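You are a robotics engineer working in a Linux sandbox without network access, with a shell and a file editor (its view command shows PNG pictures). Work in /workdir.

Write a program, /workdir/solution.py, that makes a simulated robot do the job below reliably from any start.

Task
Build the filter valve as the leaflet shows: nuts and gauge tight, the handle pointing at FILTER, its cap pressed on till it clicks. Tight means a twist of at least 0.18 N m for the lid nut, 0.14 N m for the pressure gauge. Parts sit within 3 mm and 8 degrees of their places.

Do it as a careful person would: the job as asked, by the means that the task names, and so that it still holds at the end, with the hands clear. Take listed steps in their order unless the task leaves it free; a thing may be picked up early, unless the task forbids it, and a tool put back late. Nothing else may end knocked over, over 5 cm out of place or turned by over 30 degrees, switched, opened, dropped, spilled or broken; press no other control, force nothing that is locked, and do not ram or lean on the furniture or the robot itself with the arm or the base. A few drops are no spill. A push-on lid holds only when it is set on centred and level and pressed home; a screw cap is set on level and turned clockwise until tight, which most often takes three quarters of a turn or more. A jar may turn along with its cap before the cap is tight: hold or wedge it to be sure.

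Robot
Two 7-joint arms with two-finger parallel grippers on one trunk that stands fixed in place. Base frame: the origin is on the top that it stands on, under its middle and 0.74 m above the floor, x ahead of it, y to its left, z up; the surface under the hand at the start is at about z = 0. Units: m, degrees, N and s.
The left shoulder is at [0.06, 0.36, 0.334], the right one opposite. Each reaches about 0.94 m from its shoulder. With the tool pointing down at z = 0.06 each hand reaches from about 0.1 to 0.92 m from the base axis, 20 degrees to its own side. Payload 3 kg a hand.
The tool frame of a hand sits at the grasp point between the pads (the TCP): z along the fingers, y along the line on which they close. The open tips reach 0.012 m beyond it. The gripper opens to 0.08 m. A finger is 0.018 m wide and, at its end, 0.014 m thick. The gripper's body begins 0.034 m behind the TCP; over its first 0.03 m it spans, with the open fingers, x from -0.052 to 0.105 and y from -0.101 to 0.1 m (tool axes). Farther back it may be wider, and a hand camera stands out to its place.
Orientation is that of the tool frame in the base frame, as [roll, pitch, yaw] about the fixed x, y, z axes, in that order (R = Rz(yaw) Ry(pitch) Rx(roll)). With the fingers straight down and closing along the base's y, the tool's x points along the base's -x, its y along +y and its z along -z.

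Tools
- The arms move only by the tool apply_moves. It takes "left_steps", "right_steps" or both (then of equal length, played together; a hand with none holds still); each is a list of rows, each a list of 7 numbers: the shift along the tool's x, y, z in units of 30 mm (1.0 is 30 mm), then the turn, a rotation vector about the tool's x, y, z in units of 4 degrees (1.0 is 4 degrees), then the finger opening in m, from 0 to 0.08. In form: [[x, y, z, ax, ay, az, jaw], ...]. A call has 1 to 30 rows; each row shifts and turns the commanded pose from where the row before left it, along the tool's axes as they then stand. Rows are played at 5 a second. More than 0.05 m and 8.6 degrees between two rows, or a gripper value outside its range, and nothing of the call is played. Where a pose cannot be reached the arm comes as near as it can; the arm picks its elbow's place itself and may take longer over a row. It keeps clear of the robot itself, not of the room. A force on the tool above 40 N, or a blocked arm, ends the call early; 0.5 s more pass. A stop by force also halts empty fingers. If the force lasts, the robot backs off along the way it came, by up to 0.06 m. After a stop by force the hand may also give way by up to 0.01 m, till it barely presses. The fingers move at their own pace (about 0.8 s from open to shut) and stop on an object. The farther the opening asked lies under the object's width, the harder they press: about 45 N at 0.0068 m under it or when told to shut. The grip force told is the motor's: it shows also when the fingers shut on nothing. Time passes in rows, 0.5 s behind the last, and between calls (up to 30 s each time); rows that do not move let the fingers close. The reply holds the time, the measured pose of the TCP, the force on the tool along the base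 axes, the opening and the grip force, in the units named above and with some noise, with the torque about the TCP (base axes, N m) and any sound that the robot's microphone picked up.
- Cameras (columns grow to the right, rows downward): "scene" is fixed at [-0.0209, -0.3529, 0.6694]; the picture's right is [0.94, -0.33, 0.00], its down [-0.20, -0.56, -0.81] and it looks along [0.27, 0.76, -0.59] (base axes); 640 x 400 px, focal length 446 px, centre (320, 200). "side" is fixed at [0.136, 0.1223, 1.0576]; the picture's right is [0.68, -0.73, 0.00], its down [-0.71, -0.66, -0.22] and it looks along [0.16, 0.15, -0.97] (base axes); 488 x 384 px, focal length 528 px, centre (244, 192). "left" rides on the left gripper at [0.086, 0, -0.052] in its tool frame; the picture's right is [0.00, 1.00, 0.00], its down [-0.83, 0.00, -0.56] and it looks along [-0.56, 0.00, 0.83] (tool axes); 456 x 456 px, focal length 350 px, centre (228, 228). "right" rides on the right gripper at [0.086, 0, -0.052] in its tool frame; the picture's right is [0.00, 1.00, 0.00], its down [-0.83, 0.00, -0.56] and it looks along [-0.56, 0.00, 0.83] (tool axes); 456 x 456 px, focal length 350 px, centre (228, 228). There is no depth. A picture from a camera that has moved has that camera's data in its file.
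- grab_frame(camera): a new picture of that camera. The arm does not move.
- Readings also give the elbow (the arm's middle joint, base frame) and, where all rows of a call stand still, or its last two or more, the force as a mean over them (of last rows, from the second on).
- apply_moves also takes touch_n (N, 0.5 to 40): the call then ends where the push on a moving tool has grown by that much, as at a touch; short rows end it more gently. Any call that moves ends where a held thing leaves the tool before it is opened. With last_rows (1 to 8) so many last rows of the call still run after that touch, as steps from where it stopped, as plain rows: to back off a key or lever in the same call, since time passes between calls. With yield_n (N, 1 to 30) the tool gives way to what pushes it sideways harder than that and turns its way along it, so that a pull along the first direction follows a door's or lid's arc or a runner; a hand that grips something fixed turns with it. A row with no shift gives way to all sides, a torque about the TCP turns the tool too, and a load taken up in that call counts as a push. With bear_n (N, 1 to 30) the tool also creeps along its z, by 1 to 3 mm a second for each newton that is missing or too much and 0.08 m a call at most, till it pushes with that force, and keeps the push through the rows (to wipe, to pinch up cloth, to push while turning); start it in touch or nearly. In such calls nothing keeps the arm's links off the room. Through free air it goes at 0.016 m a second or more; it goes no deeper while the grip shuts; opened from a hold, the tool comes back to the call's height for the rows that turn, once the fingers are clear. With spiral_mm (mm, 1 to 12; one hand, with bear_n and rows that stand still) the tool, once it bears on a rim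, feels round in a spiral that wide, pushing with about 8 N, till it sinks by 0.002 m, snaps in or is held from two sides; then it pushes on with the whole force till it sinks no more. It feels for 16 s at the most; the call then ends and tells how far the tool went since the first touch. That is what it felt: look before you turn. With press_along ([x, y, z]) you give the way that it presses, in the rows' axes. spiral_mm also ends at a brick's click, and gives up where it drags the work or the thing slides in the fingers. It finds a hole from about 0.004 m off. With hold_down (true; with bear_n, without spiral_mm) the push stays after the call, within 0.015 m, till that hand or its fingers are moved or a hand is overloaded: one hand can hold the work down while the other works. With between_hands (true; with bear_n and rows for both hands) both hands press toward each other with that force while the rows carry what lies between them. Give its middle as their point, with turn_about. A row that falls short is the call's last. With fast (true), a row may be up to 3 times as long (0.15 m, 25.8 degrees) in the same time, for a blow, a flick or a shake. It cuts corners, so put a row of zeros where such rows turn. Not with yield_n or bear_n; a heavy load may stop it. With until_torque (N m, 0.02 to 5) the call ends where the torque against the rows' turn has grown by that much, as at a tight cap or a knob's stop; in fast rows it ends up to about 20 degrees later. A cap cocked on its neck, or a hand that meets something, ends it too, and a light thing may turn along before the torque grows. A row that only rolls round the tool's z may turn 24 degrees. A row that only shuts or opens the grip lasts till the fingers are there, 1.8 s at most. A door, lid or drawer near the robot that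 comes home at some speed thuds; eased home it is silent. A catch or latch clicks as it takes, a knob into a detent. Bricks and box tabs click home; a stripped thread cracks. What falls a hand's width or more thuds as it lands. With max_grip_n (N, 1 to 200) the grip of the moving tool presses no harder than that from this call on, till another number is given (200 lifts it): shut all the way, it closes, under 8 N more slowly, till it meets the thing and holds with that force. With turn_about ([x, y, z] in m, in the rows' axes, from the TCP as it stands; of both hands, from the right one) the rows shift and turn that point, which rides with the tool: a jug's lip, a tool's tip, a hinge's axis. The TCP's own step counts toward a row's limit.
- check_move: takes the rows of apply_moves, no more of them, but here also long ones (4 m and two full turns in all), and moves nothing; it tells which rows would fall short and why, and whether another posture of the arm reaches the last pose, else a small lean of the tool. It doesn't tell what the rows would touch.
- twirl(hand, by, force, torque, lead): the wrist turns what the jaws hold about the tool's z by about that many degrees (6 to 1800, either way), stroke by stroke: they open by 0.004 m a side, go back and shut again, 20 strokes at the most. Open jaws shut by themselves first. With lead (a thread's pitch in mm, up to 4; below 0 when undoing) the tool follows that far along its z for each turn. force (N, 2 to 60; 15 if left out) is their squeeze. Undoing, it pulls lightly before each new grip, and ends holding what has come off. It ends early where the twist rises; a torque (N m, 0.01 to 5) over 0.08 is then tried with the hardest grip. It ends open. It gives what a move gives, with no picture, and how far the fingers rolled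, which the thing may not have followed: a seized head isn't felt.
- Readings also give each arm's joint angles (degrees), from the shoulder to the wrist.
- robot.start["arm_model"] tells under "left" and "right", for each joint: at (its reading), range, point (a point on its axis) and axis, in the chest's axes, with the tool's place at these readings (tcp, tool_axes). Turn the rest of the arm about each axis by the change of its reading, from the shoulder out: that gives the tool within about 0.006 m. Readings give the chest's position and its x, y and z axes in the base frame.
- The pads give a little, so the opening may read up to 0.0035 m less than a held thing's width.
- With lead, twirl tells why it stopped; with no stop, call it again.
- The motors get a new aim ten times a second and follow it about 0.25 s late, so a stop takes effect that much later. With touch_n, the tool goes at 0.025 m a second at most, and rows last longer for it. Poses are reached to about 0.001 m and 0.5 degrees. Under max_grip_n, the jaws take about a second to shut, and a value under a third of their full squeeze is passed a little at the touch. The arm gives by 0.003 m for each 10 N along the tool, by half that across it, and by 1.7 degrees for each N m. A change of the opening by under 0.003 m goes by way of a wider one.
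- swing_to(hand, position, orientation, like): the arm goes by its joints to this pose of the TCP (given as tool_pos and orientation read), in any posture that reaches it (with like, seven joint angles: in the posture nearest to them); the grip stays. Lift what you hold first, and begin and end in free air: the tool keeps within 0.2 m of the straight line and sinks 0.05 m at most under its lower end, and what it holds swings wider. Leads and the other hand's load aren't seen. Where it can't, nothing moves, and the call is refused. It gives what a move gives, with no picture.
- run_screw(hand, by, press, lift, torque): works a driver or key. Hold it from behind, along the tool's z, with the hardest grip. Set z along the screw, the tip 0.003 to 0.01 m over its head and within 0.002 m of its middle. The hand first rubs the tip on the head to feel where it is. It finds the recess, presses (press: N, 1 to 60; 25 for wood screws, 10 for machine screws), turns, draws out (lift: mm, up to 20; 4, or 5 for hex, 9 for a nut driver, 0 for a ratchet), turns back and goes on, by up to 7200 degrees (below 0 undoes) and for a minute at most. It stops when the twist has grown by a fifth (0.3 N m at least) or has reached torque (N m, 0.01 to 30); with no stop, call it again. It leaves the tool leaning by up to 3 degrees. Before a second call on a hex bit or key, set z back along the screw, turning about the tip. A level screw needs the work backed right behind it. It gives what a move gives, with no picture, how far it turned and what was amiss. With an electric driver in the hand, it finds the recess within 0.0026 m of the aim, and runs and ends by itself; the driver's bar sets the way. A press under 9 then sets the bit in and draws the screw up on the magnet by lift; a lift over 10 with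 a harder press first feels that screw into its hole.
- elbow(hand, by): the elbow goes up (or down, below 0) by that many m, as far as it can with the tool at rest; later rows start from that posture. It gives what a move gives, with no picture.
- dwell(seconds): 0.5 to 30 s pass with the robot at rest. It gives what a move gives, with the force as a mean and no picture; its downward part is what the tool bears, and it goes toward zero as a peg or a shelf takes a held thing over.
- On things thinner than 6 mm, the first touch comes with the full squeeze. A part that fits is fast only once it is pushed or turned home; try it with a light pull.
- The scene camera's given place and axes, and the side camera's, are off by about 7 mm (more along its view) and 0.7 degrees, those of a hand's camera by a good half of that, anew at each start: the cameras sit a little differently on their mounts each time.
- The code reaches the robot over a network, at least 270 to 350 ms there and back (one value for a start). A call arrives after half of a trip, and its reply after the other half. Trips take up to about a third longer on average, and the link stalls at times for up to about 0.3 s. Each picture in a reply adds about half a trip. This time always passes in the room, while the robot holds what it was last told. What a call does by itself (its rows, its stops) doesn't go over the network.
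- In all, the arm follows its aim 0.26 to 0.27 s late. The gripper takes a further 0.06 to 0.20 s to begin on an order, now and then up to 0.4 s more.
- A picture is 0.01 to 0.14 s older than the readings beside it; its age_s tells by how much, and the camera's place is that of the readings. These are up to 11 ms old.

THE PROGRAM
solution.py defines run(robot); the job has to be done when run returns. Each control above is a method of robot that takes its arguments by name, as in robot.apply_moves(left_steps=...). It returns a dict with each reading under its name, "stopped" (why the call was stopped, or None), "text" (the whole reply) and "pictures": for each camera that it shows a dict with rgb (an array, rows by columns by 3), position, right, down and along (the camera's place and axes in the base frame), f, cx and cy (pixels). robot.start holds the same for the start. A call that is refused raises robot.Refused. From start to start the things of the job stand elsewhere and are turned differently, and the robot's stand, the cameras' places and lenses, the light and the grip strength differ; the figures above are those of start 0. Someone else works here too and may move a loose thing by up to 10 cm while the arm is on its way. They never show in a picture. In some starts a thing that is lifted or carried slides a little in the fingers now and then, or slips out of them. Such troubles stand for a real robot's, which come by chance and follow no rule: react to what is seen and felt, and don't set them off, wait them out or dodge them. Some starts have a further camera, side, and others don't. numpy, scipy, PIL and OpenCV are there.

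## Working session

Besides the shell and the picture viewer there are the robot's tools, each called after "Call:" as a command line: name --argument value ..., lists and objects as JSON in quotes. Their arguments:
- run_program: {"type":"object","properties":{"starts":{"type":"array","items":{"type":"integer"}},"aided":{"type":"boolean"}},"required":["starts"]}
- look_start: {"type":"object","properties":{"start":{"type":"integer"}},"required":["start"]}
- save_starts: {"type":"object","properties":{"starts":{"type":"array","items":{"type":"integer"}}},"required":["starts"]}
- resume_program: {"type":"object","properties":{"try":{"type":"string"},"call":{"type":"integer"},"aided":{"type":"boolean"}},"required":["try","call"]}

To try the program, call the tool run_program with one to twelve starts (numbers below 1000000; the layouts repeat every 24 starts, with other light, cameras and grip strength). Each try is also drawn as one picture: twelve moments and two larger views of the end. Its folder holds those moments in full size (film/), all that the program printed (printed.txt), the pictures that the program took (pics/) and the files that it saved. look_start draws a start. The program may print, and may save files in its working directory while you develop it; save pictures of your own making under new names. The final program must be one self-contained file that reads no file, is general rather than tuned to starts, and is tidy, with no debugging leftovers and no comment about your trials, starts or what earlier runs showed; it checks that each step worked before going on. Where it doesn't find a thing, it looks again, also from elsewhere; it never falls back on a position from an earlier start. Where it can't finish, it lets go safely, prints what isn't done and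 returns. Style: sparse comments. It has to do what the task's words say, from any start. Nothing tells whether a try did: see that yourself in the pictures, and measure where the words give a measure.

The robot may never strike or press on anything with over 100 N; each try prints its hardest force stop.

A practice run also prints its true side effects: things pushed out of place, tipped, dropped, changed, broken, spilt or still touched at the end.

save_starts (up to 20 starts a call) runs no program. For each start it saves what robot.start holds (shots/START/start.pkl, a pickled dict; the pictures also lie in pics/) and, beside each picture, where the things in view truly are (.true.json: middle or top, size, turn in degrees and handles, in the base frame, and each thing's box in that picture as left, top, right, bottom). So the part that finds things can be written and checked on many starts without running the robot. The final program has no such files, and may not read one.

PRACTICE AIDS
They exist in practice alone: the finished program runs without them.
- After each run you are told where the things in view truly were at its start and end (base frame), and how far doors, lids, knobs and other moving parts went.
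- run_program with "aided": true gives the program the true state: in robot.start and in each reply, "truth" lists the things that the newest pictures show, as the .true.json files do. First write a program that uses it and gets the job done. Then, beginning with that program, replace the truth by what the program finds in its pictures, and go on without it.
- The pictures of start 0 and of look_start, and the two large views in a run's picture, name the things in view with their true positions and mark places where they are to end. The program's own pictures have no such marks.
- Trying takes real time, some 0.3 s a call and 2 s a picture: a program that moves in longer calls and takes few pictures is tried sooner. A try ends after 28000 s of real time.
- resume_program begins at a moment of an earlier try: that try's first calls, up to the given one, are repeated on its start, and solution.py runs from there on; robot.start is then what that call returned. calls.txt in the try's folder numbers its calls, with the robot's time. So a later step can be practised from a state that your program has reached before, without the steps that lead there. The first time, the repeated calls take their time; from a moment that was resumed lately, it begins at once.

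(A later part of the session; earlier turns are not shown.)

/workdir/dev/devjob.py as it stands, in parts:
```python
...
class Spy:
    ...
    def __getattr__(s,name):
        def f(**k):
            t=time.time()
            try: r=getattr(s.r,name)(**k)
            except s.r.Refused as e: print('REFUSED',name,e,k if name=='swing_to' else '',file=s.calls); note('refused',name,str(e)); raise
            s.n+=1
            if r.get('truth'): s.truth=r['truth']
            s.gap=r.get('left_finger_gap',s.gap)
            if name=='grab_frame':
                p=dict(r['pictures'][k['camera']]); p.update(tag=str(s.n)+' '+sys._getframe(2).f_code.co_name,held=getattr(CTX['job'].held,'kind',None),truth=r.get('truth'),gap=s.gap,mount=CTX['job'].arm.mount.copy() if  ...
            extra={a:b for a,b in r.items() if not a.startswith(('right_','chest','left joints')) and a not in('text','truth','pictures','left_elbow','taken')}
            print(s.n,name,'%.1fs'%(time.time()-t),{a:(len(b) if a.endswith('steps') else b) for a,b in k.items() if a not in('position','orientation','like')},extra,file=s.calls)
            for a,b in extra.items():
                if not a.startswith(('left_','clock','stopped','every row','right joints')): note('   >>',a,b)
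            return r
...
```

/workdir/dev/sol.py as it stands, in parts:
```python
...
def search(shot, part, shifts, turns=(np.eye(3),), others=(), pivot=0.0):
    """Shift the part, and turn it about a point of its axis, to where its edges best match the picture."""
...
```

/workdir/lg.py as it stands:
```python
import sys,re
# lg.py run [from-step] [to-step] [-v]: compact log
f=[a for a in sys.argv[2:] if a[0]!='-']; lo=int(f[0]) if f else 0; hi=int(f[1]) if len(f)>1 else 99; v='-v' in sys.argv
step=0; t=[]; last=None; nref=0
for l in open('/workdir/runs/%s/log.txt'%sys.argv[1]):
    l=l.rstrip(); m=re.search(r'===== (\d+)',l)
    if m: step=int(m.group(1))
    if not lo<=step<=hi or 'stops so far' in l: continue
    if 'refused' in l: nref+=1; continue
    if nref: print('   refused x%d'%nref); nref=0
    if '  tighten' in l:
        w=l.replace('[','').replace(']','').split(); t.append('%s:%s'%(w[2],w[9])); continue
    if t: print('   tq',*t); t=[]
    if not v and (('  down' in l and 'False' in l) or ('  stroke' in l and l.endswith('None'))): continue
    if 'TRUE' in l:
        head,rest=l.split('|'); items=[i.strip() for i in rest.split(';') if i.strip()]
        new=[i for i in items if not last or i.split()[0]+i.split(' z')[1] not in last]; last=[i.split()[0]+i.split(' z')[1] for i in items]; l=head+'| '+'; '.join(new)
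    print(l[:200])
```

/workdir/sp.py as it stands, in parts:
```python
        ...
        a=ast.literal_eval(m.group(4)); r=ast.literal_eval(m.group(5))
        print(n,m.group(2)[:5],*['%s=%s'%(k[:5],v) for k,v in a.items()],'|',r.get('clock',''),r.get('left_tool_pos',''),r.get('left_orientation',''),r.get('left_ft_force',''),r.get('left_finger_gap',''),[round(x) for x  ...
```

```bash
cd /workdir; python lg.py 029_start47 | cut -c1-170 | grep -v "^#[0-9/]* \(hold\|located\)" | head -330
```

```text
#0/-1 ===== 0 finding the parts 0
#49/11 calibrated [-0.833 -0.745 1.9 0.125 0.421 0.0154] [0.235 0.161 0] 170.1 0.796
   refused x4
#57/12 ===== 1 placing the body 99.2
#62/13 body [-0.469 0.015] -0.0179 0.564
#65/13 gripped the body 6.9 goal [0.296 0.12 0.008] 145.1
#68/13 put down body [295.7 119.5 2.8] 1
#72/14 body [0.803 -0.951] -0.0934 0.577
#72/14 TRUE body [296.6 118.2] 145.0 | gauge [-59.0 -95.0] z0-30 y-63 t0
#72/14 ===== 2 gasket 130.6
#77/14    >> left hand would fall short row 1 (row 1: the arm would meet the robot's body; short by 0.06 m and 0.0 degrees; another posture of the arm
#86/15 gripped gasket False 20.9 [40.1] [0.2 -0.1 0.9] tilt 20.0
#99/15 put down gasket [351.8 335.7 -0.0991] 1
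#110/16 gripped gasket True 21.5 [40.0] [0.2 0.1 0.4] tilt 0
#120/18 slid gasket -0.0168 [0 -0 0] 0.477 0.496
#120/18 body [0.689 0.0667] 0.0819 0.716
#125/18   down 39.0 43.8 [-0.1 0.2] [-0.1 -0.6 0.8] True
#129/19 body [0.242 0.263] -0.0843 0.765
#129/19 seen gasket at 43.8 for 44.0 0.178 0.67
#129/19 TRUE body [296.6 119.2] 145.0 | gasket [-0 -0] z44-61 y-72 t0
#129/19 ===== 3 rotor 263.2
#139/20 gripped rotor False 15.3 [39.7] [0.6 0.4 0.1] tilt 26.0
#153/20 put down rotor [351.6 480.0 1.3] 1
#168/21 gripped rotor True 9.6 [39.7] [0 -0.6 -0.7] tilt 0
   refused x1
#181/23 slid rotor 0.123 [0 0 -0.1] 0.416 0.379
#181/23 body [-0.327 0.26] 0.0378 0.855
#187/23   down 44.0 47.9 [0.8 0.4] [0.9 0.1 -0.1] True
#191/24 body [0.0744 -0.19] -0.0162 0.669
#191/24 seen rotor at 49.8 for 49.0 -0.727 0.455
#191/24 TRUE body [296.6 119.2] 145.0 | rotor [-0 -0] z49-150 y-1 t0
#191/24 ===== 4 lower seat 395.9
#200/25 gripped seat True 32.9 [39.6] [0.8 0.5 1.6] tilt 0
#208/27 slid seat -0.0191 [0 -0 0] 0.802 0.914
#208/27 body [0.0331 -0.0659] -0.0305 0.791
#216/28 body [0.022 -0.0399] 0.0366 0.799
#216/28 seen seat at 72.8 for 73.0 0 0.674
#216/28 TRUE body [296.6 119.2] 145.0 | seat [-0 -0] z73-81 y-29 t0
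#216/28 ===== 5 spring 442.3
#224/29 gripped spring False 29.2 [40.3] [0 0.1 -0.5] tilt 30.0
#235/29 put down spring [351.7 479.7 -0.0996] 1
#240/29 TROUBLE stack spring the arm was stopped on its way
#243/29 TROUBLE stack spring the arm was stopped on its way
#246/29 TROUBLE stack spring the arm was stopped on its way
#249/29 TROUBLE stack spring the arm was stopped on its way
#253/29 TROUBLE stack spring the arm was stopped on its way
#256/29 TROUBLE stack spring the arm was stopped on its way
#269/30 gripped spring True 29.3 [40.1] [0.5 -0.5 0.1] tilt 0
#280/32 slid spring -1.1 [-0 0 15.5] 0.564 0.534
#280/32 body [0.0935 0.178] -0.00333 0.726
#289/33 body [-0.0564 -0.0538] -0.0173 0.667
#289/33 seen spring at 78.1 for 81.0 90.0 0.462
#289/33 TRUE body [296.6 119.2] 145.0 | spring [-0 1.0] z81-100 y83 t0
#289/33 ===== 6 upper seat 596.0
#297/34 gripped seat True 33.6 [39.8] [-1.2 0.3 0.1] tilt 0
#304/36 slid seat 0.263 [-0 0 -0] 0.455 0.563
#304/36 body [-0.183 -0.0328] 0.0197 0.674
#312/37 body [-0.0756 -0.298] -0.0321 0.693
#312/37 seen seat at 99.1 for 100.0 0 0.703
#312/37 TRUE body [296.6 119.2] 145.0 | seat [-1.0 1.0] z100-108 y104 t0
#312/37 ===== 7 lid 640.9
#320/38 gripped lid True 50.0 [39.4] [-0.4 -0.4 0.7] tilt 0
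#331/40 slid lid 0.0251 [-0 -0 0.4] 0.523 0.502
#331/40 body [-0.223 1.2] -0.709 0.657
#335/40   down 79.0 93.5 [0.3 0.2] [0.5 -0.7 -1.1] True
#336/41 slid lid 0.0573 [-0 -0 -0.1] 0.474 0.502
#337/41   bore {'bear_n': 8, 'yield_n': 2} 0 93.5 83.8 [-0.381 -0.364] [-0.1 -0.1 -0.1] [0.1 -0.1 -2.6]
#341/41   down 55.0 60.7 [0.2 0.5] [0 0.2 1.8] True
#345/42 body [0.615 -0.201] 0.191 0.559
#345/42 seen lid at 60.3 for 60.0 -0.154 0.533
#345/42 TRUE body [296.6 119.2] 145.0 | seat [0 -1.0] z73-81 y-30 t0; seat [0 -1.0] z100-108 y103 t0; lid [-0 -1.0] z60-116 y-1 t0
#345/42 ===== 8 nut 1 705.4
#353/43 gripped nut False 24.5 [39.5] [-0.5 -1.5 -0.4] tilt 10.0
   refused x1
#363/43 put down nut [351.9 479.7 -0.104] 1
#376/44 gripped nut True 24.8 [40.0] [0 0 -0.3] tilt 0
#385/46 slid nut -0.0963 [-0 -0 -0] 0.588 0.548
#385/46 body [-0.252 0.448] -0.168 0.605
#389/46   down 73.8 79.0 [0 0.2] [-0.5 0.6 0.5] True
#391/46   turned 30 0.1 [0.1 1.8 -0.2] [-0.04 -0.03 -0.04] 24.4 None
#393/46   turned 30 0.1 [0.5 0.9 -0.1] [-0.02 -0.03 -0.01] 24.4 None
#395/46   turned 30 0.1 [-0.3 0.5 -0.4] [0.1 0.03 -0.01] 24.2 None
#397/46   turned 30 0.1 [-0.1 0.4 2.0] [0.05 -0.12 -0.03] 24.8 None
#402/47 body [0.0886 -0.274] -0.198 0.539
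#402/47 seen nut at 75.1 for 75.0 0 0.578
#402/47 TRUE body [295.4 120.3] 144.0 | seat [-1.0 -0] z73-81 y-29 t0; seat [-0 -1.0] z100-108 y104 t0; lid [-1.0 0] z60-116 y0 t0; nut [58.0 -42.0] z75-91 y-98 t0; gauge
#402/47 ===== 9 nut 2 855.8
#413/48 gripped nut True 24.2 [39.5] [0.2 -0.8 0] tilt 0
#426/50 slid nut 0.019 [0 -0 -0] 0.618 0.61
#426/50 body [-1.4 0.708] -0.571 0.668
#430/50   down 73.8 79.0 [-0.1 0.7] [-0.5 -0.7 1.2] True
#432/50   turned 30 0.1 [0.9 1.4 -0.5] [0.01 -0.01 -0.04] 24.0 None
#434/50   turned 30 0.1 [-0.4 -0.1 0.5] [0.05 0 -0.04] 24.8 None
#436/50   turned 30 0.1 [-0.1 -0.1 -1.0] [0.06 0 0.02] 23.9 None
#438/50   turned 30 0.1 [-0.1 0.8 0.9] [-0.12 0.1 0] 24.7 None
#443/51 body [-0.0206 -0.477] -0.365 0.624
#443/51 seen nut at 75.2 for 75.0 0 0.756
#443/51 TRUE body [296.3 120.4] 143.0 | spring [0 2.0] z81-100 y84 t0; nut [-59.0 -41.0] z75-91 y-172 t0; gauge [-57.0 -95.0] z0-30 y-61 t0
#443/51 ===== 10 nut 3 961.1
#445/51 TROUBLE start_if_handy nut 3 the arm was stopped on its way
#448/51 TROUBLE start_if_handy nut 3 the arm was stopped on its way
#451/51 TROUBLE start_if_handy nut 3 the arm was stopped on its way
#463/52 gripped nut True 24.5 [40.1] [-0.3 0.6 -0.1] tilt 0
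   refused x1
#473/54 slid nut -0.0271 [0 0 0] 0.608 0.574
#473/54 body [1.2 0.471] -0.785 0.635
#478/54   down 73.8 77.9 [0 -0.6] [0.4 0.7 -0.6] True
#480/54   turned 30 0.1 [0.1 -0.3 -1.6] [-0.06 -0.05 -0.03] 23.9 None
#482/54   turned 30 0.1 [-1.2 0 0] [0 0 0.01] 24.7 None
#484/54   turned 30 0.1 [0.3 -0.6 0.5] [-0.07 0.07 0.05] 23.6 None
#486/54   turned 30 0.1 [0.1 0.2 -1.5] [0.11 0.03 -0.03] 24.7 None
#491/55 body [0.165 0.633] -0.117 0.624
#491/55 seen nut at 75.1 for 75.0 0 0.69
#491/55 TRUE body [297.2 120.5] 142.0 | nut [-46.0 55.0] z75-91 y144 t0; gauge [-55.0 -95.0] z0-30 y-60 t0
#491/55 ===== 11 nut 4 1093.8
#494/55 TROUBLE start_if_handy nut 4 the arm was stopped on its way
#504/56 gripped nut False 24.7 [39.9] [0.8 0.6 0.6] tilt 10.0
#510/56 put down nut [279.7 -192.2 0.0997] 1
#519/57 gripped nut True 24.7 [39.8] [0.2 -0.1 0.2] tilt 0
#529/59 slid nut -0.0749 [0 0 0] 0.616 0.613
#529/59 body [0.752 -0.653] -0.325 0.494
#533/59   down 73.8 79.0 [-0.5 0.2] [0.3 -0.1 -0.4] True
#535/59   turned 30 0.1 [0.3 0.3 0.1] [-0.01 -0.04 0] 24.7 None
#537/59   turned 30 0.1 [1.5 0.8 -2.0] [-0.04 0.06 0.03] 24.4 None
#539/59   turned 30 0.1 [-1.6 -0.2 1.2] [-0.08 0.14 0.01] 24.3 None
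#541/59   turned 30 0.1 [0.3 -1.0 0.2] [-0.1 0.12 0.01] 24.8 None
#546/60 body [1.0 1.0] 0.293 0.551
#546/60 seen nut at 74.9 for 75.0 0 0.492
#546/60 TRUE body [298.2 120.5] 142.0 | nut [46.0 55.0] z75-91 y64 t0
#546/60 ===== 12 tightening nut 4 1231.1
#552/61 body [-0.512 -0.426] -0.0132 0.555
#555/61 gripped the body 50.0 goal [0.296 0.04 0.04] -15.0
#559/61 put down body [294.3 41.5 3.0] 1
#563/62 body [1.2 -0.514] -0.252 0.638
#567/62 TROUBLE tighten nut 4 the arm was stopped on its way
#572/62 TROUBLE tighten nut 4 the arm was stopped on its way
#576/62    >> the right wrist leant on something, up to 87 N
#576/62    >> hardest press of base, trunk or arm so far 84 N
#576/62 TROUBLE tighten nut 4 the arm was stopped on its way
#577/62    >> the right wrist leant on something, up to 40 N
#577/62    >> hardest press of base, trunk or arm so far 84 N
#578/62    >> the right wrist leant on something, up to 10 N
#578/62    >> hardest press of base, trunk or arm so far 84 N
#579/62    >> the right wrist leant on something, up to 10 N
#579/62    >> hardest press of base, trunk or arm so far 84 N
#580/62    >> hardest press of base, trunk or arm so far 84 N
#581/62    >> hardest press of base, trunk or arm so far 84 N
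#581/62 TROUBLE tighten nut 4 the arm was stopped on its way
#582/62    >> hardest press of base, trunk or arm so far 84 N
#583/62    >> hardest press of base, trunk or arm so far 84 N
#584/62    >> hardest press of base, trunk or arm so far 84 N
#585/62    >> hardest press of base, trunk or arm so far 84 N
#586/62    >> hardest press of base, trunk or arm so far 84 N
#586/62 TROUBLE tighten nut 4 the arm was stopped on its way
#587/62    >> hardest press of base, trunk or arm so far 84 N
#588/62    >> hardest press of base, trunk or arm so far 84 N
#589/62    >> hardest press of base, trunk or arm so far 84 N
#590/62    >> hardest press of base, trunk or arm so far 84 N
#591/62    >> hardest press of base, trunk or arm so far 84 N
#592/62    >> hardest press of base, trunk or arm so far 84 N
#593/62    >> hardest press of base, trunk or arm so far 84 N
#594/62    >> hardest press of base, trunk or arm so far 84 N
#596/62    >> hardest press of base, trunk or arm so far 84 N
#597/62    >> hardest press of base, trunk or arm so far 84 N
#598/62    >> hardest press of base, trunk or arm so far 84 N
#599/62    >> hardest press of base, trunk or arm so far 84 N
#599/62 steadied 22.1 [-1.0 -2.1 -0.1] [-29.3 41.2 57.7 152.0 -142.4 16.6 83.5]
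#600/62    >> hardest press of base, trunk or arm so far 84 N
#601/62    >> hardest press of base, trunk or arm so far 84 N
#603/62    >> hardest press of base, trunk or arm so far 84 N
#604/63 body [-0.0103 -0.471] 0.361 0.593
#605/63    >> hardest press of base, trunk or arm so far 84 N
#606/63    >> hardest press of base, trunk or arm so far 84 N
#607/63    >> hardest press of base, trunk or arm so far 84 N
#607/63   turned 30 0.1 [0.4 0.9 0.2] [0.1 -0.01 -0.03] 23.9 None
#608/63    >> hardest press of base, trunk or arm so far 84 N
#609/63    >> hardest press of base, trunk or arm so far 84 N
#609/63   turned 30 0.1 [0.2 0.1 1.0] [-0.01 -0.01 -0.01] 32.6 stopped in row 7 (left hand): the torque grew by the amount asked; the commanded pose is now the measured o
#610/63    >> hardest press of base, trunk or arm so far 84 N
#611/63    >> hardest press of base, trunk or arm so far 84 N
#611/63   turned 30 0.27 [0.1 -1.4 -0.3] [0.02 0.09 0.04] 24.2 stopped in row 6 (left hand): the torque grew by the amount asked; the commanded pose is now the measured o
#612/63    >> hardest press of base, trunk or arm so far 84 N
#612/63   turned 27 0.221 [-0.1 -0.5 -0.2] [-0.06 0.02 0.07] 24.2 None
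#613/63    >> hardest press of base, trunk or arm so far 84 N
#614/63    >> hardest press of base, trunk or arm so far 84 N
#614/63   turned 30 0.27 [-0.8 0.5 0.7] [-0.08 0 -0.2] 24.8 stopped in row 3 (left hand): the torque grew by the amount asked; the commanded pose is now the measured one
#615/63    >> hardest press of base, trunk or arm so far 84 N
#615/63   turned 30 0.221 [-0.7 0.5 1.9] [0 0.01 0.15] 24.2 None
#616/63    >> hardest press of base, trunk or arm so far 84 N
#617/63    >> hardest press of base, trunk or arm so far 84 N
#617/63   turned 30 0.221 [0 0.6 1.3] [0.11 0.05 -0.09] 24.9 stopped in row 3 (left hand): the torque grew by the amount asked; the commanded pose is now the measured one
#618/63    >> hardest press of base, trunk or arm so far 84 N
#618/63   turned 30 0.221 [-0.5 0.8 0.4] [0.07 0.04 0.14] 24.8 None
#619/63    >> hardest press of base, trunk or arm so far 84 N
#620/63    >> hardest press of base, trunk or arm so far 84 N
#620/63   turned 30 0.221 [-1.2 0.3 -0.3] [0.06 -0.11 -0.06] 24.8 stopped in row 3 (left hand): the torque grew by the amount asked; the commanded pose is now the measure
#621/63    >> hardest press of base, trunk or arm so far 84 N
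#621/63   turned 30 0.221 [-0.6 1.1 -0.2] [-0.08 -0.01 0.19] 24.7 None
#621/63 TROUBLE tighten nut 4 the nut does not come tight
#622/63    >> hardest press of base, trunk or arm so far 84 N
#623/63    >> hardest press of base, trunk or arm so far 84 N
#624/63    >> hardest press of base, trunk or arm so far 84 N
#625/63    >> hardest press of base, trunk or arm so far 84 N
#626/63    >> hardest press of base, trunk or arm so far 84 N
#627/63    >> hardest press of base, trunk or arm so far 84 N
#628/63    >> hardest press of base, trunk or arm so far 84 N
#629/63    >> hardest press of base, trunk or arm so far 84 N
#630/63    >> hardest press of base, trunk or arm so far 84 N
#631/63    >> hardest press of base, trunk or arm so far 84 N
#632/63    >> hardest press of base, trunk or arm so far 84 N
#633/63    >> hardest press of base, trunk or arm so far 84 N
#634/63    >> hardest press of base, trunk or arm so far 84 N
#635/63    >> hardest press of base, trunk or arm so far 84 N
#636/63    >> hardest press of base, trunk or arm so far 84 N
#637/63    >> hardest press of base, trunk or arm so far 84 N
#638/63    >> hardest press of base, trunk or arm so far 84 N
#640/63    >> hardest press of base, trunk or arm so far 84 N
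#641/63    >> hardest press of base, trunk or arm so far 84 N
#642/63    >> hardest press of base, trunk or arm so far 84 N
#643/63    >> hardest press of base, trunk or arm so far 84 N
#643/63 steadied 22.0 [0.2 0.1 0.2] [-30.6 42.1 58.3 152.6 -141.9 17.7 81.7]
#644/63    >> hardest press of base, trunk or arm so far 84 N
#645/63    >> hardest press of base, trunk or arm so far 84 N
#646/63    >> hardest press of base, trunk or arm so far 84 N
#648/63    >> hardest press of base, trunk or arm so far 84 N
#649/64 body [1.6 -0.446] 0.41 0.563
#650/64    >> hardest press of base, trunk or arm so far 84 N
#651/64    >> hardest press of base, trunk or arm so far 84 N
#652/64    >> hardest press of base, trunk or arm so far 84 N
#652/64   turned 30 0.1 [-0.7 -0.5 0.8] [0.04 0.17 -0.04] 24.5 stopped in row 3 (left hand): the torque grew by the amount asked; the commanded pose is now the measured o
#653/64    >> hardest press of base, trunk or arm so far 84 N
#654/64    >> hardest press of base, trunk or arm so far 84 N
#654/64   turned 30 0.27 [-0.5 0.8 1.2] [-0.05 -0.03 -0.1] 24.7 stopped in row 3 (left hand): the torque grew by the amount asked; the commanded pose is now the measured 
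#655/64    >> hardest press of base, trunk or arm so far 84 N
#655/64   turned 30 0.221 [0.9 -1.3 0] [0.1 -0.01 0.05] 24.7 None
#656/64    >> hardest press of base, trunk or arm so far 84 N
#657/64    >> hardest press of base, trunk or arm so far 84 N
#657/64   turned 30 0.27 [-1.3 0.3 1.5] [0.03 0.09 -0.07] 24.7 stopped in row 3 (left hand): the torque grew by the amount asked; the commanded pose is now the measured o
#658/64    >> hardest press of base, trunk or arm so far 84 N
#658/64   turned 30 0.221 [-0.3 -0.7 1.0] [0.11 0.26 -0.02] 24.7 stopped in row 3 (left hand): the torque grew by the amount asked; the commanded pose is now the measured
#659/64    >> hardest press of base, trunk or arm so far 84 N
#660/64    >> hardest press of base, trunk or arm so far 84 N
#661/64    >> hardest press of base, trunk or arm so far 84 N
#662/65 body [-1.0 -0.617] -0.703 0.606
#662/65 seen nut at 73.6 for 74.0 0 0.783
#662/65 TRUE body [296.6 40.1] -16.0 | rotor [-1.0 -0] z49-150 y1 t0; seat [-1.0 -0] z73-81 y-28 t0; seat [-0 -1.0] z100-108 y105 t0; spring [-2.0 0] z81-100 y85 t0; nut 
#662/65 ===== 13 tightening nut 3 1509.5
#663/65    >> hardest press of base, trunk or arm so far 84 N
#664/65    >> hardest press of base, trunk or arm so far 84 N
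#665/65    >> hardest press of base, trunk or arm so far 84 N
#667/65    >> hardest press of base, trunk or arm so far 84 N
#668/66 body [1.0 0.659] -0.472 0.55
#669/66    >> hardest press of base, trunk or arm so far 84 N
#670/66    >> hardest press of base, trunk or arm so far 84 N
#671/66    >> hardest press of base, trunk or arm so far 84 N
#671/66   turned 30 0.1 [-0.2 -0.7 3.7] [-0.01 0.06 0] 23.9 None
#672/66    >> hardest press of base, trunk or arm so far 84 N
#673/66    >> hardest press of base, trunk or arm so far 84 N
#673/66   turned 30 0.1 [-2.1 1.3 5.5] [0.1 0.05 0.02] 24.8 stopped in row 6 (left hand): the torque grew by the amount asked; the commanded pose is now the measured one
#674/66    >> hardest press of base, trunk or arm so far 84 N
#675/66    >> hardest press of base, trunk or arm so far 84 N
#675/66   turned 30 0.27 [-1.1 0.3 3.7] [-0.09 -0.11 -0.12] 24.0 stopped in row 10 (left hand): the torque grew by the amount asked; the commanded pose is now the measure
#676/66    >> hardest press of base, trunk or arm so far 84 N
#676/66   turned 22 0.221 [4.3 1.4 0.4] [0.06 0.08 0.56] 23.8 None
#677/66    >> hardest press of base, trunk or arm so far 84 N
#678/66    >> hardest press of base, trunk or arm so far 84 N
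#678/66   turned 30 0.27 [-2.8 -1.0 3.5] [0.07 0.03 -0.28] 23.9 stopped in row 7 (left hand): the torque grew by the amount asked; the commanded pose is now the measured 
#679/66    >> hardest press of base, trunk or arm so far 84 N
#679/66   turned 27 0.221 [-0.2 -2.0 0.3] [0.03 0.07 -0.2] 23.8 stopped in row 3 (left hand): the torque grew by the amount asked; the commanded pose is now the measured 
#680/66    >> hardest press of base, trunk or arm so far 84 N
#681/66    >> hardest press of base, trunk or arm so far 84 N
#682/66    >> hardest press of base, trunk or arm so far 84 N
#683/67 body [0.854 -0.0929] -0.767 0.507
#683/67 seen nut at 73.9 for 74.0 0 0.587
#683/67 TRUE body [296.8 40.1] -17.0 | rotor [0 -0] z49-150 y0 t0; nut [-46.0 56.0] z74-90 y129 t0
#683/67 ===== 14 tightening nut 2 1563.8
#684/67    >> hardest press of base, trunk or arm so far 84 N
#685/67    >> hardest press of base, trunk or arm so far 84 N
#686/67    >> hardest press of base, trunk or arm so far 84 N
#687/67    >> hardest press of base, trunk or arm so far 84 N
#688/67    >> hardest press of base, trunk or arm so far 84 N
#689/67    >> hardest press of base, trunk or arm so far 84 N
#690/67    >> hardest press of base, trunk or arm so far 84 N
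#691/67    >> hardest press of base, trunk or arm so far 84 N
#692/67    >> hardest press of base, trunk or arm so far 84 N
#693/67    >> hardest press of base, trunk or arm so far 84 N
#694/67    >> hardest press of base, trunk or arm so far 84 N
#695/67    >> hardest press of base, trunk or arm so far 84 N
#696/67    >> hardest press of base, trunk or arm so far 84 N
#698/67    >> hardest press of base, trunk or arm so far 84 N
#699/68 body [-0.57 0.175] -0.0353 0.664
#700/68    >> hardest press of base, trunk or arm so far 84 N
#701/68    >> hardest press of base, trunk or arm so far 84 N
#702/68    >> hardest press of base, trunk or arm so far 84 N
#702/68 gripped the body 50.7 goal [0.296 0.04 0.008] 165.0
#703/68    >> hardest press of base, trunk or arm so far 84 N
#704/68    >> hardest press of base, trunk or arm so far 84 N
#705/68    >> hardest press of base, trunk or arm so far 84 N
#705/68 put down body [296.2 39.8 0.301] 1
#706/68    >> hardest press of base, trunk or arm so far 84 N
#707/68    >> hardest press of base, trunk or arm so far 84 N
#708/68    >> hardest press of base, trunk or arm so far 84 N
#709/69 body [-0.17 0.499] -0.16 0.588
#710/69    >> hardest press of base, trunk or arm so far 84 N
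#711/69    >> hardest press of base, trunk or arm so far 84 N
#712/69    >> hardest press of base, trunk or arm so far 84 N
#713/69    >> hardest press of base, trunk or arm so far 84 N
#713/69 TROUBLE tighten nut 2 the arm was stopped on its way
#714/69    >> hardest press of base, trunk or arm so far 84 N
#715/69    >> hardest press of base, trunk or arm so far 84 N
#716/69    >> hardest press of base, trunk or arm so far 84 N
#717/69    >> hardest press of base, trunk or arm so far 84 N
#718/69    >> hardest press of base, trunk or arm so far 84 N
#719/69    >> hardest press of base, trunk or arm so far 84 N
#720/69    >> hardest press of base, trunk or arm so far 84 N
#721/69    >> hardest press of base, trunk or arm so far 84 N
#722/69    >> hardest press of base, trunk or arm so far 84 N
#724/69    >> hardest press of base, trunk or arm so far 84 N
#725/69    >> hardest press of base, trunk or arm so far 84 N
#726/69    >> hardest press of base, trunk or arm so far 84 N
#727/69    >> hardest press of base, trunk or arm so far 84 N
#727/69 steadied 49.2 [-0.1 0 1.3] [-34.5 56.0 57.6 150.9 -145.4 25.2 74.0]
#728/69    >> hardest press of base, trunk or arm so far 84 N
#730/69    >> hardest press of base, trunk or arm so far 84 N
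#731/70 body [-0.123 -0.866] 0.0573 0.642
#732/70    >> hardest press of base, trunk or arm so far 84 N
#733/70    >> hardest press of base, trunk or arm so far 84 N
#734/70    >> hardest press of base, trunk or arm so far 84 N
#734/70   turned 30 0.1 [-2.9 0.4 0.6] [-0.07 0.02 0] 24.0 None
#735/70    >> hardest press of base, trunk or arm so far 84 N
```

```bash
cd /workdir && sed -i "s/or 'stops so far' in l/or 'so far' in l/" lg.py && sed -i "s/if not a.startswith(('left_','clock','stopped','every row','right joints'))/if not a.startswith(('left_','clock','stopped','every row','right joints','hardest'))/" dev/devjob.py; cat sp.py tm.py; for r in 47 25; do echo == $r; grep -n "stopped': ['\"]" runs/029_start$r/spy.txt | grep -v "torque grew\|touch" | sed -e 's/left_ft_force/F/; s/left_tool_pos/P/' | python -c "
import sys,re
for l in sys.stdin:
    n=l.split(':',1)[1].split()[:3]; h=re.search(r\"'hand': '(\w+)'\",l); st=re.search(r\"'stopped': (.{0,110})\",l).group(1); print(n,h and h.group(1),re.search(r\"'P': (\[.*?\])\",l).group(1),re.search(r\"'left_joint angles': (\[.*?\])\",l).group(1),st)
"; done
```

```text
import sys,re,ast
run,lo,hi=sys.argv[1],int(sys.argv[2]),int(sys.argv[3]); hand=sys.argv[4] if len(sys.argv)>4 else 'left'; n=0
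for l in open('/workdir/runs/%s/spy.txt'%run):
    m=re.match(r'(\d+) (\w+) ([\d.]+)s (\{.*?\}) (\{.*\})',l)
    if not m:
        if lo<=n<=hi and l.startswith('REF'):
            k=ast.literal_eval(l[l.index('{'):]); print('   REF',k['hand'],[round(x,3) for x in k['position']],[round(x) for x in k['like']])
        continue
    n=int(m.group(1))
    if lo<=n<=hi:
        a=ast.literal_eval(m.group(4)); r=ast.literal_eval(m.group(5))
        print(n,m.group(2)[:5],*['%s=%s'%(k[:5],v) for k,v in a.items()],'|',r.get('clock',''),r.get('left_tool_pos',''),r.get('left_orientation',''),r.get('left_ft_force',''),r.get('left_finger_gap',''),[round(x) for x in r.get('left_joint angles',[])],(r['stopped'] or '')[:90],*[k+str(v) for k,v in r.items() if k.startswith(('heard','the ','row'))])
import sys,re,collections
for run in sys.argv[1:]:
    agg=collections.defaultdict(lambda:[0,0,0]); clock=0
    for l in open('/workdir/runs/%s/spy.txt'%run):
        m=re.match(r'(\d+) (\w+) ([\d.]+)s (\{.*?\})',l)
        if not m: continue
        k=m.group(2)+' '+' '.join(x for x in('touch_n','until_torque','bear_n','spiral','max_grip') if x in m.group(4))
        c=re.search(r"'clock': ([\d.]+)",l); dt=0
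        if c: dt=float(c.group(1))-clock; clock+=dt
        a=agg[k]; a[0]+=1; a[1]+=float(m.group(3)); a[2]+=dt
    print(run,'total real %.0f'%sum(a[1] for a in agg.values()),'sim',clock)
    for k,a in sorted(agg.items(),key=lambda x:-x[1][1]): print('  %-40s n=%d real %.0f sim %.0f'%(k,*a))
== 47
['240', 'swing_to', '1.6s'] left [0.6495, 0.4637, 0.3608] [56.2, -10.3, -66.0, 130.5, -59.5, 23.3, -28.7] 'stopped (left hand): the force on the tool passed its limit at 40 N (the readings are from after the stop); t
['243', 'swing_to', '2.0s'] left [0.6494, 0.4716, 0.3581] [55.8, -9.3, -66.2, 130.1, -58.6, 24.0, -27.7] 'stopped (left hand): the force on the tool passed its limit at 40 N (the readings are from after the stop); t
['246', 'swing_to', '2.8s'] left [0.6499, 0.4754, 0.3584] [55.5, -8.8, -66.1, 129.8, -57.9, 24.2, -26.1] 'stopped (left hand): the force on the tool passed its limit at 40 N (the readings are from after the stop); t
['249', 'swing_to', '3.2s'] left [0.6487, 0.4678, 0.3583] [55.8, -9.6, -65.6, 130.1, -56.8, 24.8, -27.4] 'stopped (left hand): the force on the tool passed its limit at 40 N (the readings are from after the stop); t
['253', 'swing_to', '1.9s'] left [0.6099, 0.5324, 0.3296] [57.1, -0.4, -73.8, 122.2, -4.1, 47.2, 56.1] 'stopped (left hand): the force on the tool passed its limit at 40 N (the readings are from after the stop); t
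['256', 'swing_to', '1.3s'] left [0.6095, 0.4965, 0.3288] [57.8, -2.8, -70.9, 122.5, -5.2, 49.7, 58.3] 'stopped (left hand): the force on the tool passed its limit at 40 N (the readings are from after the stop); t
['445', 'swing_to', '1.7s'] left [0.5994, 0.2876, 0.3921] [-87.4, 20.3, 102.5, 112.8, -18.4, 71.6, -54.8] 'stopped (left hand): the force on the tool passed its limit at 60 N (the readings are from after the stop); t
['448', 'swing_to', '1.6s'] left [0.5992, 0.2884, 0.4137] [-87.6, 20.4, 103.6, 109.8, -18.0, 75.3, -54.6] 'stopped (left hand): the force on the tool passed its limit at 40 N (the readings are from after the stop); t
['451', 'swing_to', '2.9s'] left [0.5991, 0.2904, 0.4133] [-87.6, 20.4, 103.4, 109.8, -18.2, 75.5, -54.7] 'stopped (left hand): the force on the tool passed its limit at 40 N (the readings are from after the stop); t
['494', 'swing_to', '1.9s'] left [0.5964, 0.0261, 0.4175] [0.9, 19.2, 37.6, 83.9, -11.1, 84.8, -53.3] 'stopped (left hand): the force on the tool passed its limit at 40 N (the readings are from after the stop); t
['567', 'swing_to', '2.0s'] right [0.4388, 0.5374, 0.3946] [-25.2, -24.9, 0.1, 134.9, 0.0, 70.2, -45.1] 'stopped (right hand): the force on the tool passed its limit at 40 N (the readings are from after the stop); 
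['572', 'swing_to', '1.5s'] right [0.4388, 0.5376, 0.3944] [-25.1, -24.9, 0.1, 134.9, 0.0, 70.1, -45.1] 'stopped (right hand): the force on the tool passed its limit at 40 N (the readings are from after the stop); 
['576', 'swing_to', '1.4s'] right [0.439, 0.537, 0.3944] [-25.1, -24.9, 0.1, 134.9, 0.0, 70.2, -45.1] 'stopped (right hand): the force on the tool passed its limit at 40 N (the readings are from after the stop); 
['581', 'swing_to', '2.1s'] right [0.4389, 0.5373, 0.3938] [-25.1, -24.9, 0.0, 135.0, 0.0, 70.1, -45.1] 'stopped (right hand): the force on the tool passed its limit at 40 N (the readings are from after the stop); 
['586', 'swing_to', '1.7s'] right [0.4392, 0.5363, 0.394] [-25.0, -24.9, 0.1, 135.0, 0.0, 70.1, -45.0] 'stopped (right hand): the force on the tool passed its limit at 40 N (the readings are from after the stop); 
['713', 'swing_to', '0.9s'] right [0.4393, 0.5364, 0.3949] [-24.5, -25.1, -0.3, 135.0, -0.3, 69.9, -44.6] 'stopped (right hand): the force on the tool passed its limit at 65 N (the readings are from after the stop); 
== 25
['883', 'swing_to', '0.8s'] right [0.4393, 0.5367, 0.3942] [-25.2, -25.1, 0.1, 135.1, 0.2, 69.8, -45.5] 'stopped (right hand): the force on the tool passed its limit at 46 N (the readings are from after the stop); 
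['887', 'swing_to', '0.8s'] right [0.4394, 0.5367, 0.3941] [-25.2, -25.1, 0.1, 135.1, 0.2, 69.7, -45.5] 'stopped (right hand): the force on the tool passed its limit at 40 N (the readings are from after the stop); 
['891', 'swing_to', '0.7s'] right [0.4393, 0.5367, 0.3941] [-25.2, -25.1, 0.1, 135.2, 0.2, 69.7, -45.5] 'stopped (right hand): the force on the tool passed its limit at 40 N (the readings are from after the stop); 
['894', 'swing_to', '0.9s'] right [0.4393, 0.5368, 0.3941] [-25.2, -25.1, 0.1, 135.2, 0.2, 69.7, -45.5] 'stopped (right hand): the force on the tool passed its limit at 40 N (the readings are from after the stop); 
['897', 'swing_to', '0.8s'] right [0.4393, 0.5367, 0.3941] [-25.2, -25.1, 0.1, 135.2, 0.2, 69.7, -45.5] 'stopped (right hand): the force on the tool passed its limit at 40 N (the readings are from after the stop); 
['900', 'swing_to', '1.1s'] right [0.4392, 0.5368, 0.3942] [-25.2, -25.1, 0.1, 135.2, 0.2, 69.8, -45.5] 'stopped (right hand): the force on the tool passed its limit at 40 N (the readings are from after the stop); 
```

```bash
cd /workdir && grep -n "^ *8\(7[6-9]\|8[0-9]\)\b" runs/029_start25/calls.txt | cut -c1-260; python lg.py 029_start25 | grep -v "^#[0-9/]* \(hold\|located\|  turned\|slid\|body\)" | cut -c1-150; python tm.py 029_start25
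```

```text
876:876 2018.5 s swing_to
877:877 2020.3 s apply_moves
878:878 2023.2 s apply_moves
879:879 2025.7 s swing_to
880:880 2027.4 s swing_to
881:881 2029.6 s swing_to
882:882 2031.6 s swing_to
883:883 2033.1 s swing_to
884:884 2034.6 s apply_moves
885:885 2035.8 s apply_moves
886:886 2037.0 s swing_to
887:887 2038.2 s swing_to
888:888 2039.7 s apply_moves
889:889 2040.9 s apply_moves
#0/-1 ===== 0 finding the parts 0
#45/11 calibrated [1.1 -0.519 7.9 -0.266 -0.111 0.146] [0.318 0.571 0] -89.3 0.812
#48/12 ===== 1 placing the body 82.3
#48/12 TRUE body [317.5 571.2] -89.0 | 
#48/12 ===== 2 gasket 82.3
#56/13 gripped gasket False 20.6 [38.9] [-0.4 -0.7 0.7] tilt 50.0
#64/13 put down gasket [207.9 0.237 -0.112] 1
#75/14 gripped gasket True 20.9 [38.9] [-0.4 -0.2 0.5] tilt 0
#89/16   down 39.0 44.2 [0.2 -0.1] [0.5 -0.3 0.2] True
#93/17 seen gasket at 44.2 for 44.0 -0.172 0.717
#93/17 TRUE body [317.5 571.2] -89.0 | gasket [0 0] z44-61 y144 t0
#93/17 ===== 3 rotor 169.8
#105/18 gripped rotor False 15.4 [38.9] [-0.7 0.6 1.9] tilt 10.0
#116/18 put down rotor [207.7 0.547 0.0988] 1
#125/19 gripped rotor True 9.8 [38.6] [-0.4 -0.1 -0.7] tilt 0
#144/21   down 44.0 49.4 [0.5 -0.4] [0.5 -0.2 0.7] True
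#148/22 seen rotor at 50.1 for 49.0 0.77 0.455
#148/22 TRUE body [317.5 571.2] -89.0 | rotor [1.0 0] z49-150 y-180 t0
#148/22 ===== 4 lower seat 271.9
#157/23 gripped seat True 33.3 [39.3] [0.2 0 -0.5] tilt 0
#174/26 seen seat at 73.1 for 73.0 0 0.722
#174/26 TRUE body [317.5 571.2] -89.0 | seat [0 -1.0] z73-81 y78 t0
#174/26 ===== 5 spring 315.7
#183/27 gripped spring True 29.4 [39.0] [0.3 -0.2 -0.5] tilt 0
   refused x1
#199/30 seen spring at 81.4 for 81.0 -60.0 0.562
#199/30 TRUE body [317.5 571.2] -89.0 | spring [0 0] z81-100 y-56 t0
#199/30 ===== 6 upper seat 362.5
#210/31 gripped seat False 31.9 [39.4] [-0.6 0.5 -0.5] tilt 50.0
#218/31 put down seat [207.6 912.4 -0.08] 1
#228/32 gripped seat True 33.2 [38.8] [-0.5 -0.2 0.4] tilt 0
#246/35 seen seat at 102.0 for 100.0 0 0.328
#246/35 TRUE body [317.5 571.2] -89.0 | gasket [0 -1.0] z44-61 y143 t0; seat [0 -2.0] z100-108 y-97 t0
#246/35 ===== 7 lid 450.1
#254/36 gripped lid True 50.5 [38.8] [0.1 -0.7 0.6] tilt 0
#272/38   down 55.0 59.8 [0.1 -0.6] [0.6 -0.4 -0.3] True
#276/39 seen lid at 60.1 for 60.0 -0.0488 0.56
#276/39 TRUE body [317.5 571.2] -89.0 | seat [0 0] z100-108 y-98 t0; lid [0 1.0] z60-116 y0 t0
#276/39 ===== 8 nut 1 503.0
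#285/40 gripped nut False 24.7 [39.1] [-0.8 0.2 -0.1] tilt 20.0
#294/40 put down nut [375.5 216.0 0.0957] 1
#306/41 gripped nut True 24.5 [38.7] [0.2 0 0] tilt 0
   refused x1
#319/43   down 73.8 78.8 [0.7 -0.1] [0.2 0.1 0.4] True
#332/44 seen nut at 75.6 for 75.0 0 0.542
#332/44 TRUE body [317.5 570.0] -90.0 | gasket [0 1.0] z44-61 y145 t0; rotor [0 1.0] z49-150 y-178 t0; seat [0 2.0] z73-81 y81 t0; seat [0 2.0] z100-1
#332/44 ===== 9 nut 2 632.9
#341/45 gripped nut False 24.1 [39.2] [0.2 -0.1 0.6] tilt 10.0
#350/45 put down nut [328.1 95.8 0.0957] 1
#363/46 gripped nut True 24.1 [38.8] [-0.5 -1.0 1.6] tilt 0
#378/48   down 79.0 78.9 [-0.2 -0.3] [0.3 -0.2 1.3] True
#391/49 seen nut at 74.9 for 75.0 0 0.601
#391/49 TRUE body [315.5 569.8] -91.0 | gasket [-0 0] z44-61 y144 t0; rotor [-0 0] z49-150 y-179 t0; seat [-0 1.0] z73-81 y80 t0; lid [-0 1.0] z60-116
#391/49 ===== 10 nut 3 772.4
#401/50 gripped nut True 24.3 [39.2] [-0.9 0.1 -1.0] tilt 0
#417/52   down 73.8 78.8 [0 -0.4] [-0.6 1.0 0.7] True
#430/53 seen nut at 75.1 for 75.0 0 0.709
#430/53 TRUE body [315.5 570.7] -92.0 | gasket [-0 0] z44-61 y145 t0; rotor [-0 0] z49-150 y-178 t0; seat [-0 0] z73-81 y81 t0; seat [1.0 1.0] z100-10
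#430/53 ===== 11 nut 4 870.5
#438/54 gripped nut True 24.2 [38.8] [-0.4 -0.6 -0.4] tilt 0
#454/56   down 73.8 79.0 [0.4 -0.3] [0.6 0.3 0.1] True
#467/57 seen nut at 75.1 for 75.0 0 0.717
#467/57 TRUE body [315.5 570.5] -93.0 | gasket [0 1.0] z44-61 y144 t0; rotor [0 2.0] z49-150 y-179 t0; seat [0 2.0] z73-81 y80 t0; seat [0 2.0] z100-1
#467/57 ===== 12 tightening nut 4 970.7
#479/58 gripped the body 50.3 goal [0.296 0.04 0.026] -45.0
#484/58 put down body [294.9 41.0 2.7] 1
#499/59 steadied 21.9 [-0.5 0.3 -0.1] [61.1 12.2 2.7 155.3 -151.3 24.9 -191.0]
#522/60 TROUBLE tighten nut 4 the nut does not come tight
#544/60 steadied 22.1 [0 0 1.0] [51.3 12.9 9.9 153.7 -149.7 20.3 -196.5]
#565/61 TROUBLE tighten nut 4 the nut does not come tight
#586/61 steadied 22.2 [0.5 -1.3 1.7] [48.3 13.1 12.4 153.7 -149.3 20.7 -197.7]
#608/62 TROUBLE tighten nut 4 the nut does not come tight
#632/62 steadied 22.0 [0.2 -0.5 -0.5] [49.6 13.1 11.1 153.5 -150.1 20.3 -197.1]
#658/64 seen nut at 74.0 for 74.0 0 0.728
#658/64 TRUE body [295.7 38.7] -45.0 | seat [-1.0 1.0] z73-81 y81 t0; seat [-0 0] z100-108 y-94 t0; spring [-1.0 3.0] z81-100 y-53 t0; lid [0 1.0] z60
#658/64 ===== 13 tightening nut 3 1452.0
#684/65 TROUBLE tighten nut 3 the nut does not come tight
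#706/65 steadied 21.7 [0 -0.8 1.5] [71.1 13.1 -8.2 152.6 -155.5 17.9 -187.7]
#727/66 TROUBLE tighten nut 3 the nut does not come tight
#750/66 steadied 21.8 [0.5 0.5 0.3] [35.8 13.1 24.5 156.3 -151.8 27.0 -197.7]
#771/68 seen nut at 73.7 for 74.0 0 0.651
#771/68 TRUE body [296.6 36.8] -44.0 | seat [-1.0 1.0] z73-81 y80 t0; seat [0 0] z100-108 y-95 t0; spring [-1.0 2.0] z81-100 y-54 t0; lid [0 1.0] z60-
#771/68 ===== 14 tightening nut 2 1740.8
#788/69 gripped the body 49.6 goal [0.296 0.04 0.008] 165.0
#791/69 put down body [296.2 39.3 0.000725] 1
#808/70 steadied 49.0 [-0.2 -0.8 0.9] [-24.8 45.6 54.3 148.7 -143.2 18.9 82.7]
#830/71 TROUBLE tighten nut 2 the nut does not come tight
#852/71 steadied 49.1 [-0.5 -1.4 0.3] [-24.5 45.7 54.1 148.7 -142.8 19.2 82.4]
#871/72 TROUBLE tighten nut 2 the nut does not come tight
#883/72 TROUBLE tighten nut 2 the arm was stopped on its way
#887/72 TROUBLE tighten nut 2 the arm was stopped on its way
#891/72 TROUBLE tighten nut 2 the arm was stopped on its way
#894/72 TROUBLE tighten nut 2 the arm was stopped on its way
#897/72 TROUBLE tighten nut 2 the arm was stopped on its way
#900/72 TROUBLE tighten nut 2 the arm was stopped on its way
#900/72 GAVE UP the arm was stopped on its way
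#900/72 real time 6302.5
029_start25 total real 6212 sim 2055.2
  apply_moves until_torque max_grip        n=101 real 2810 sim 485
  apply_moves                              n=190 real 1542 sim 475
  swing_to                                 n=281 real 930 sim 662
  apply_moves touch_n                      n=94 real 441 sim 251
  apply_moves max_grip                     n=112 real 362 sim 182
  grab_frame                               n=73 real 91 sim 0
  check_move                               n=49 real 35 sim 0
```

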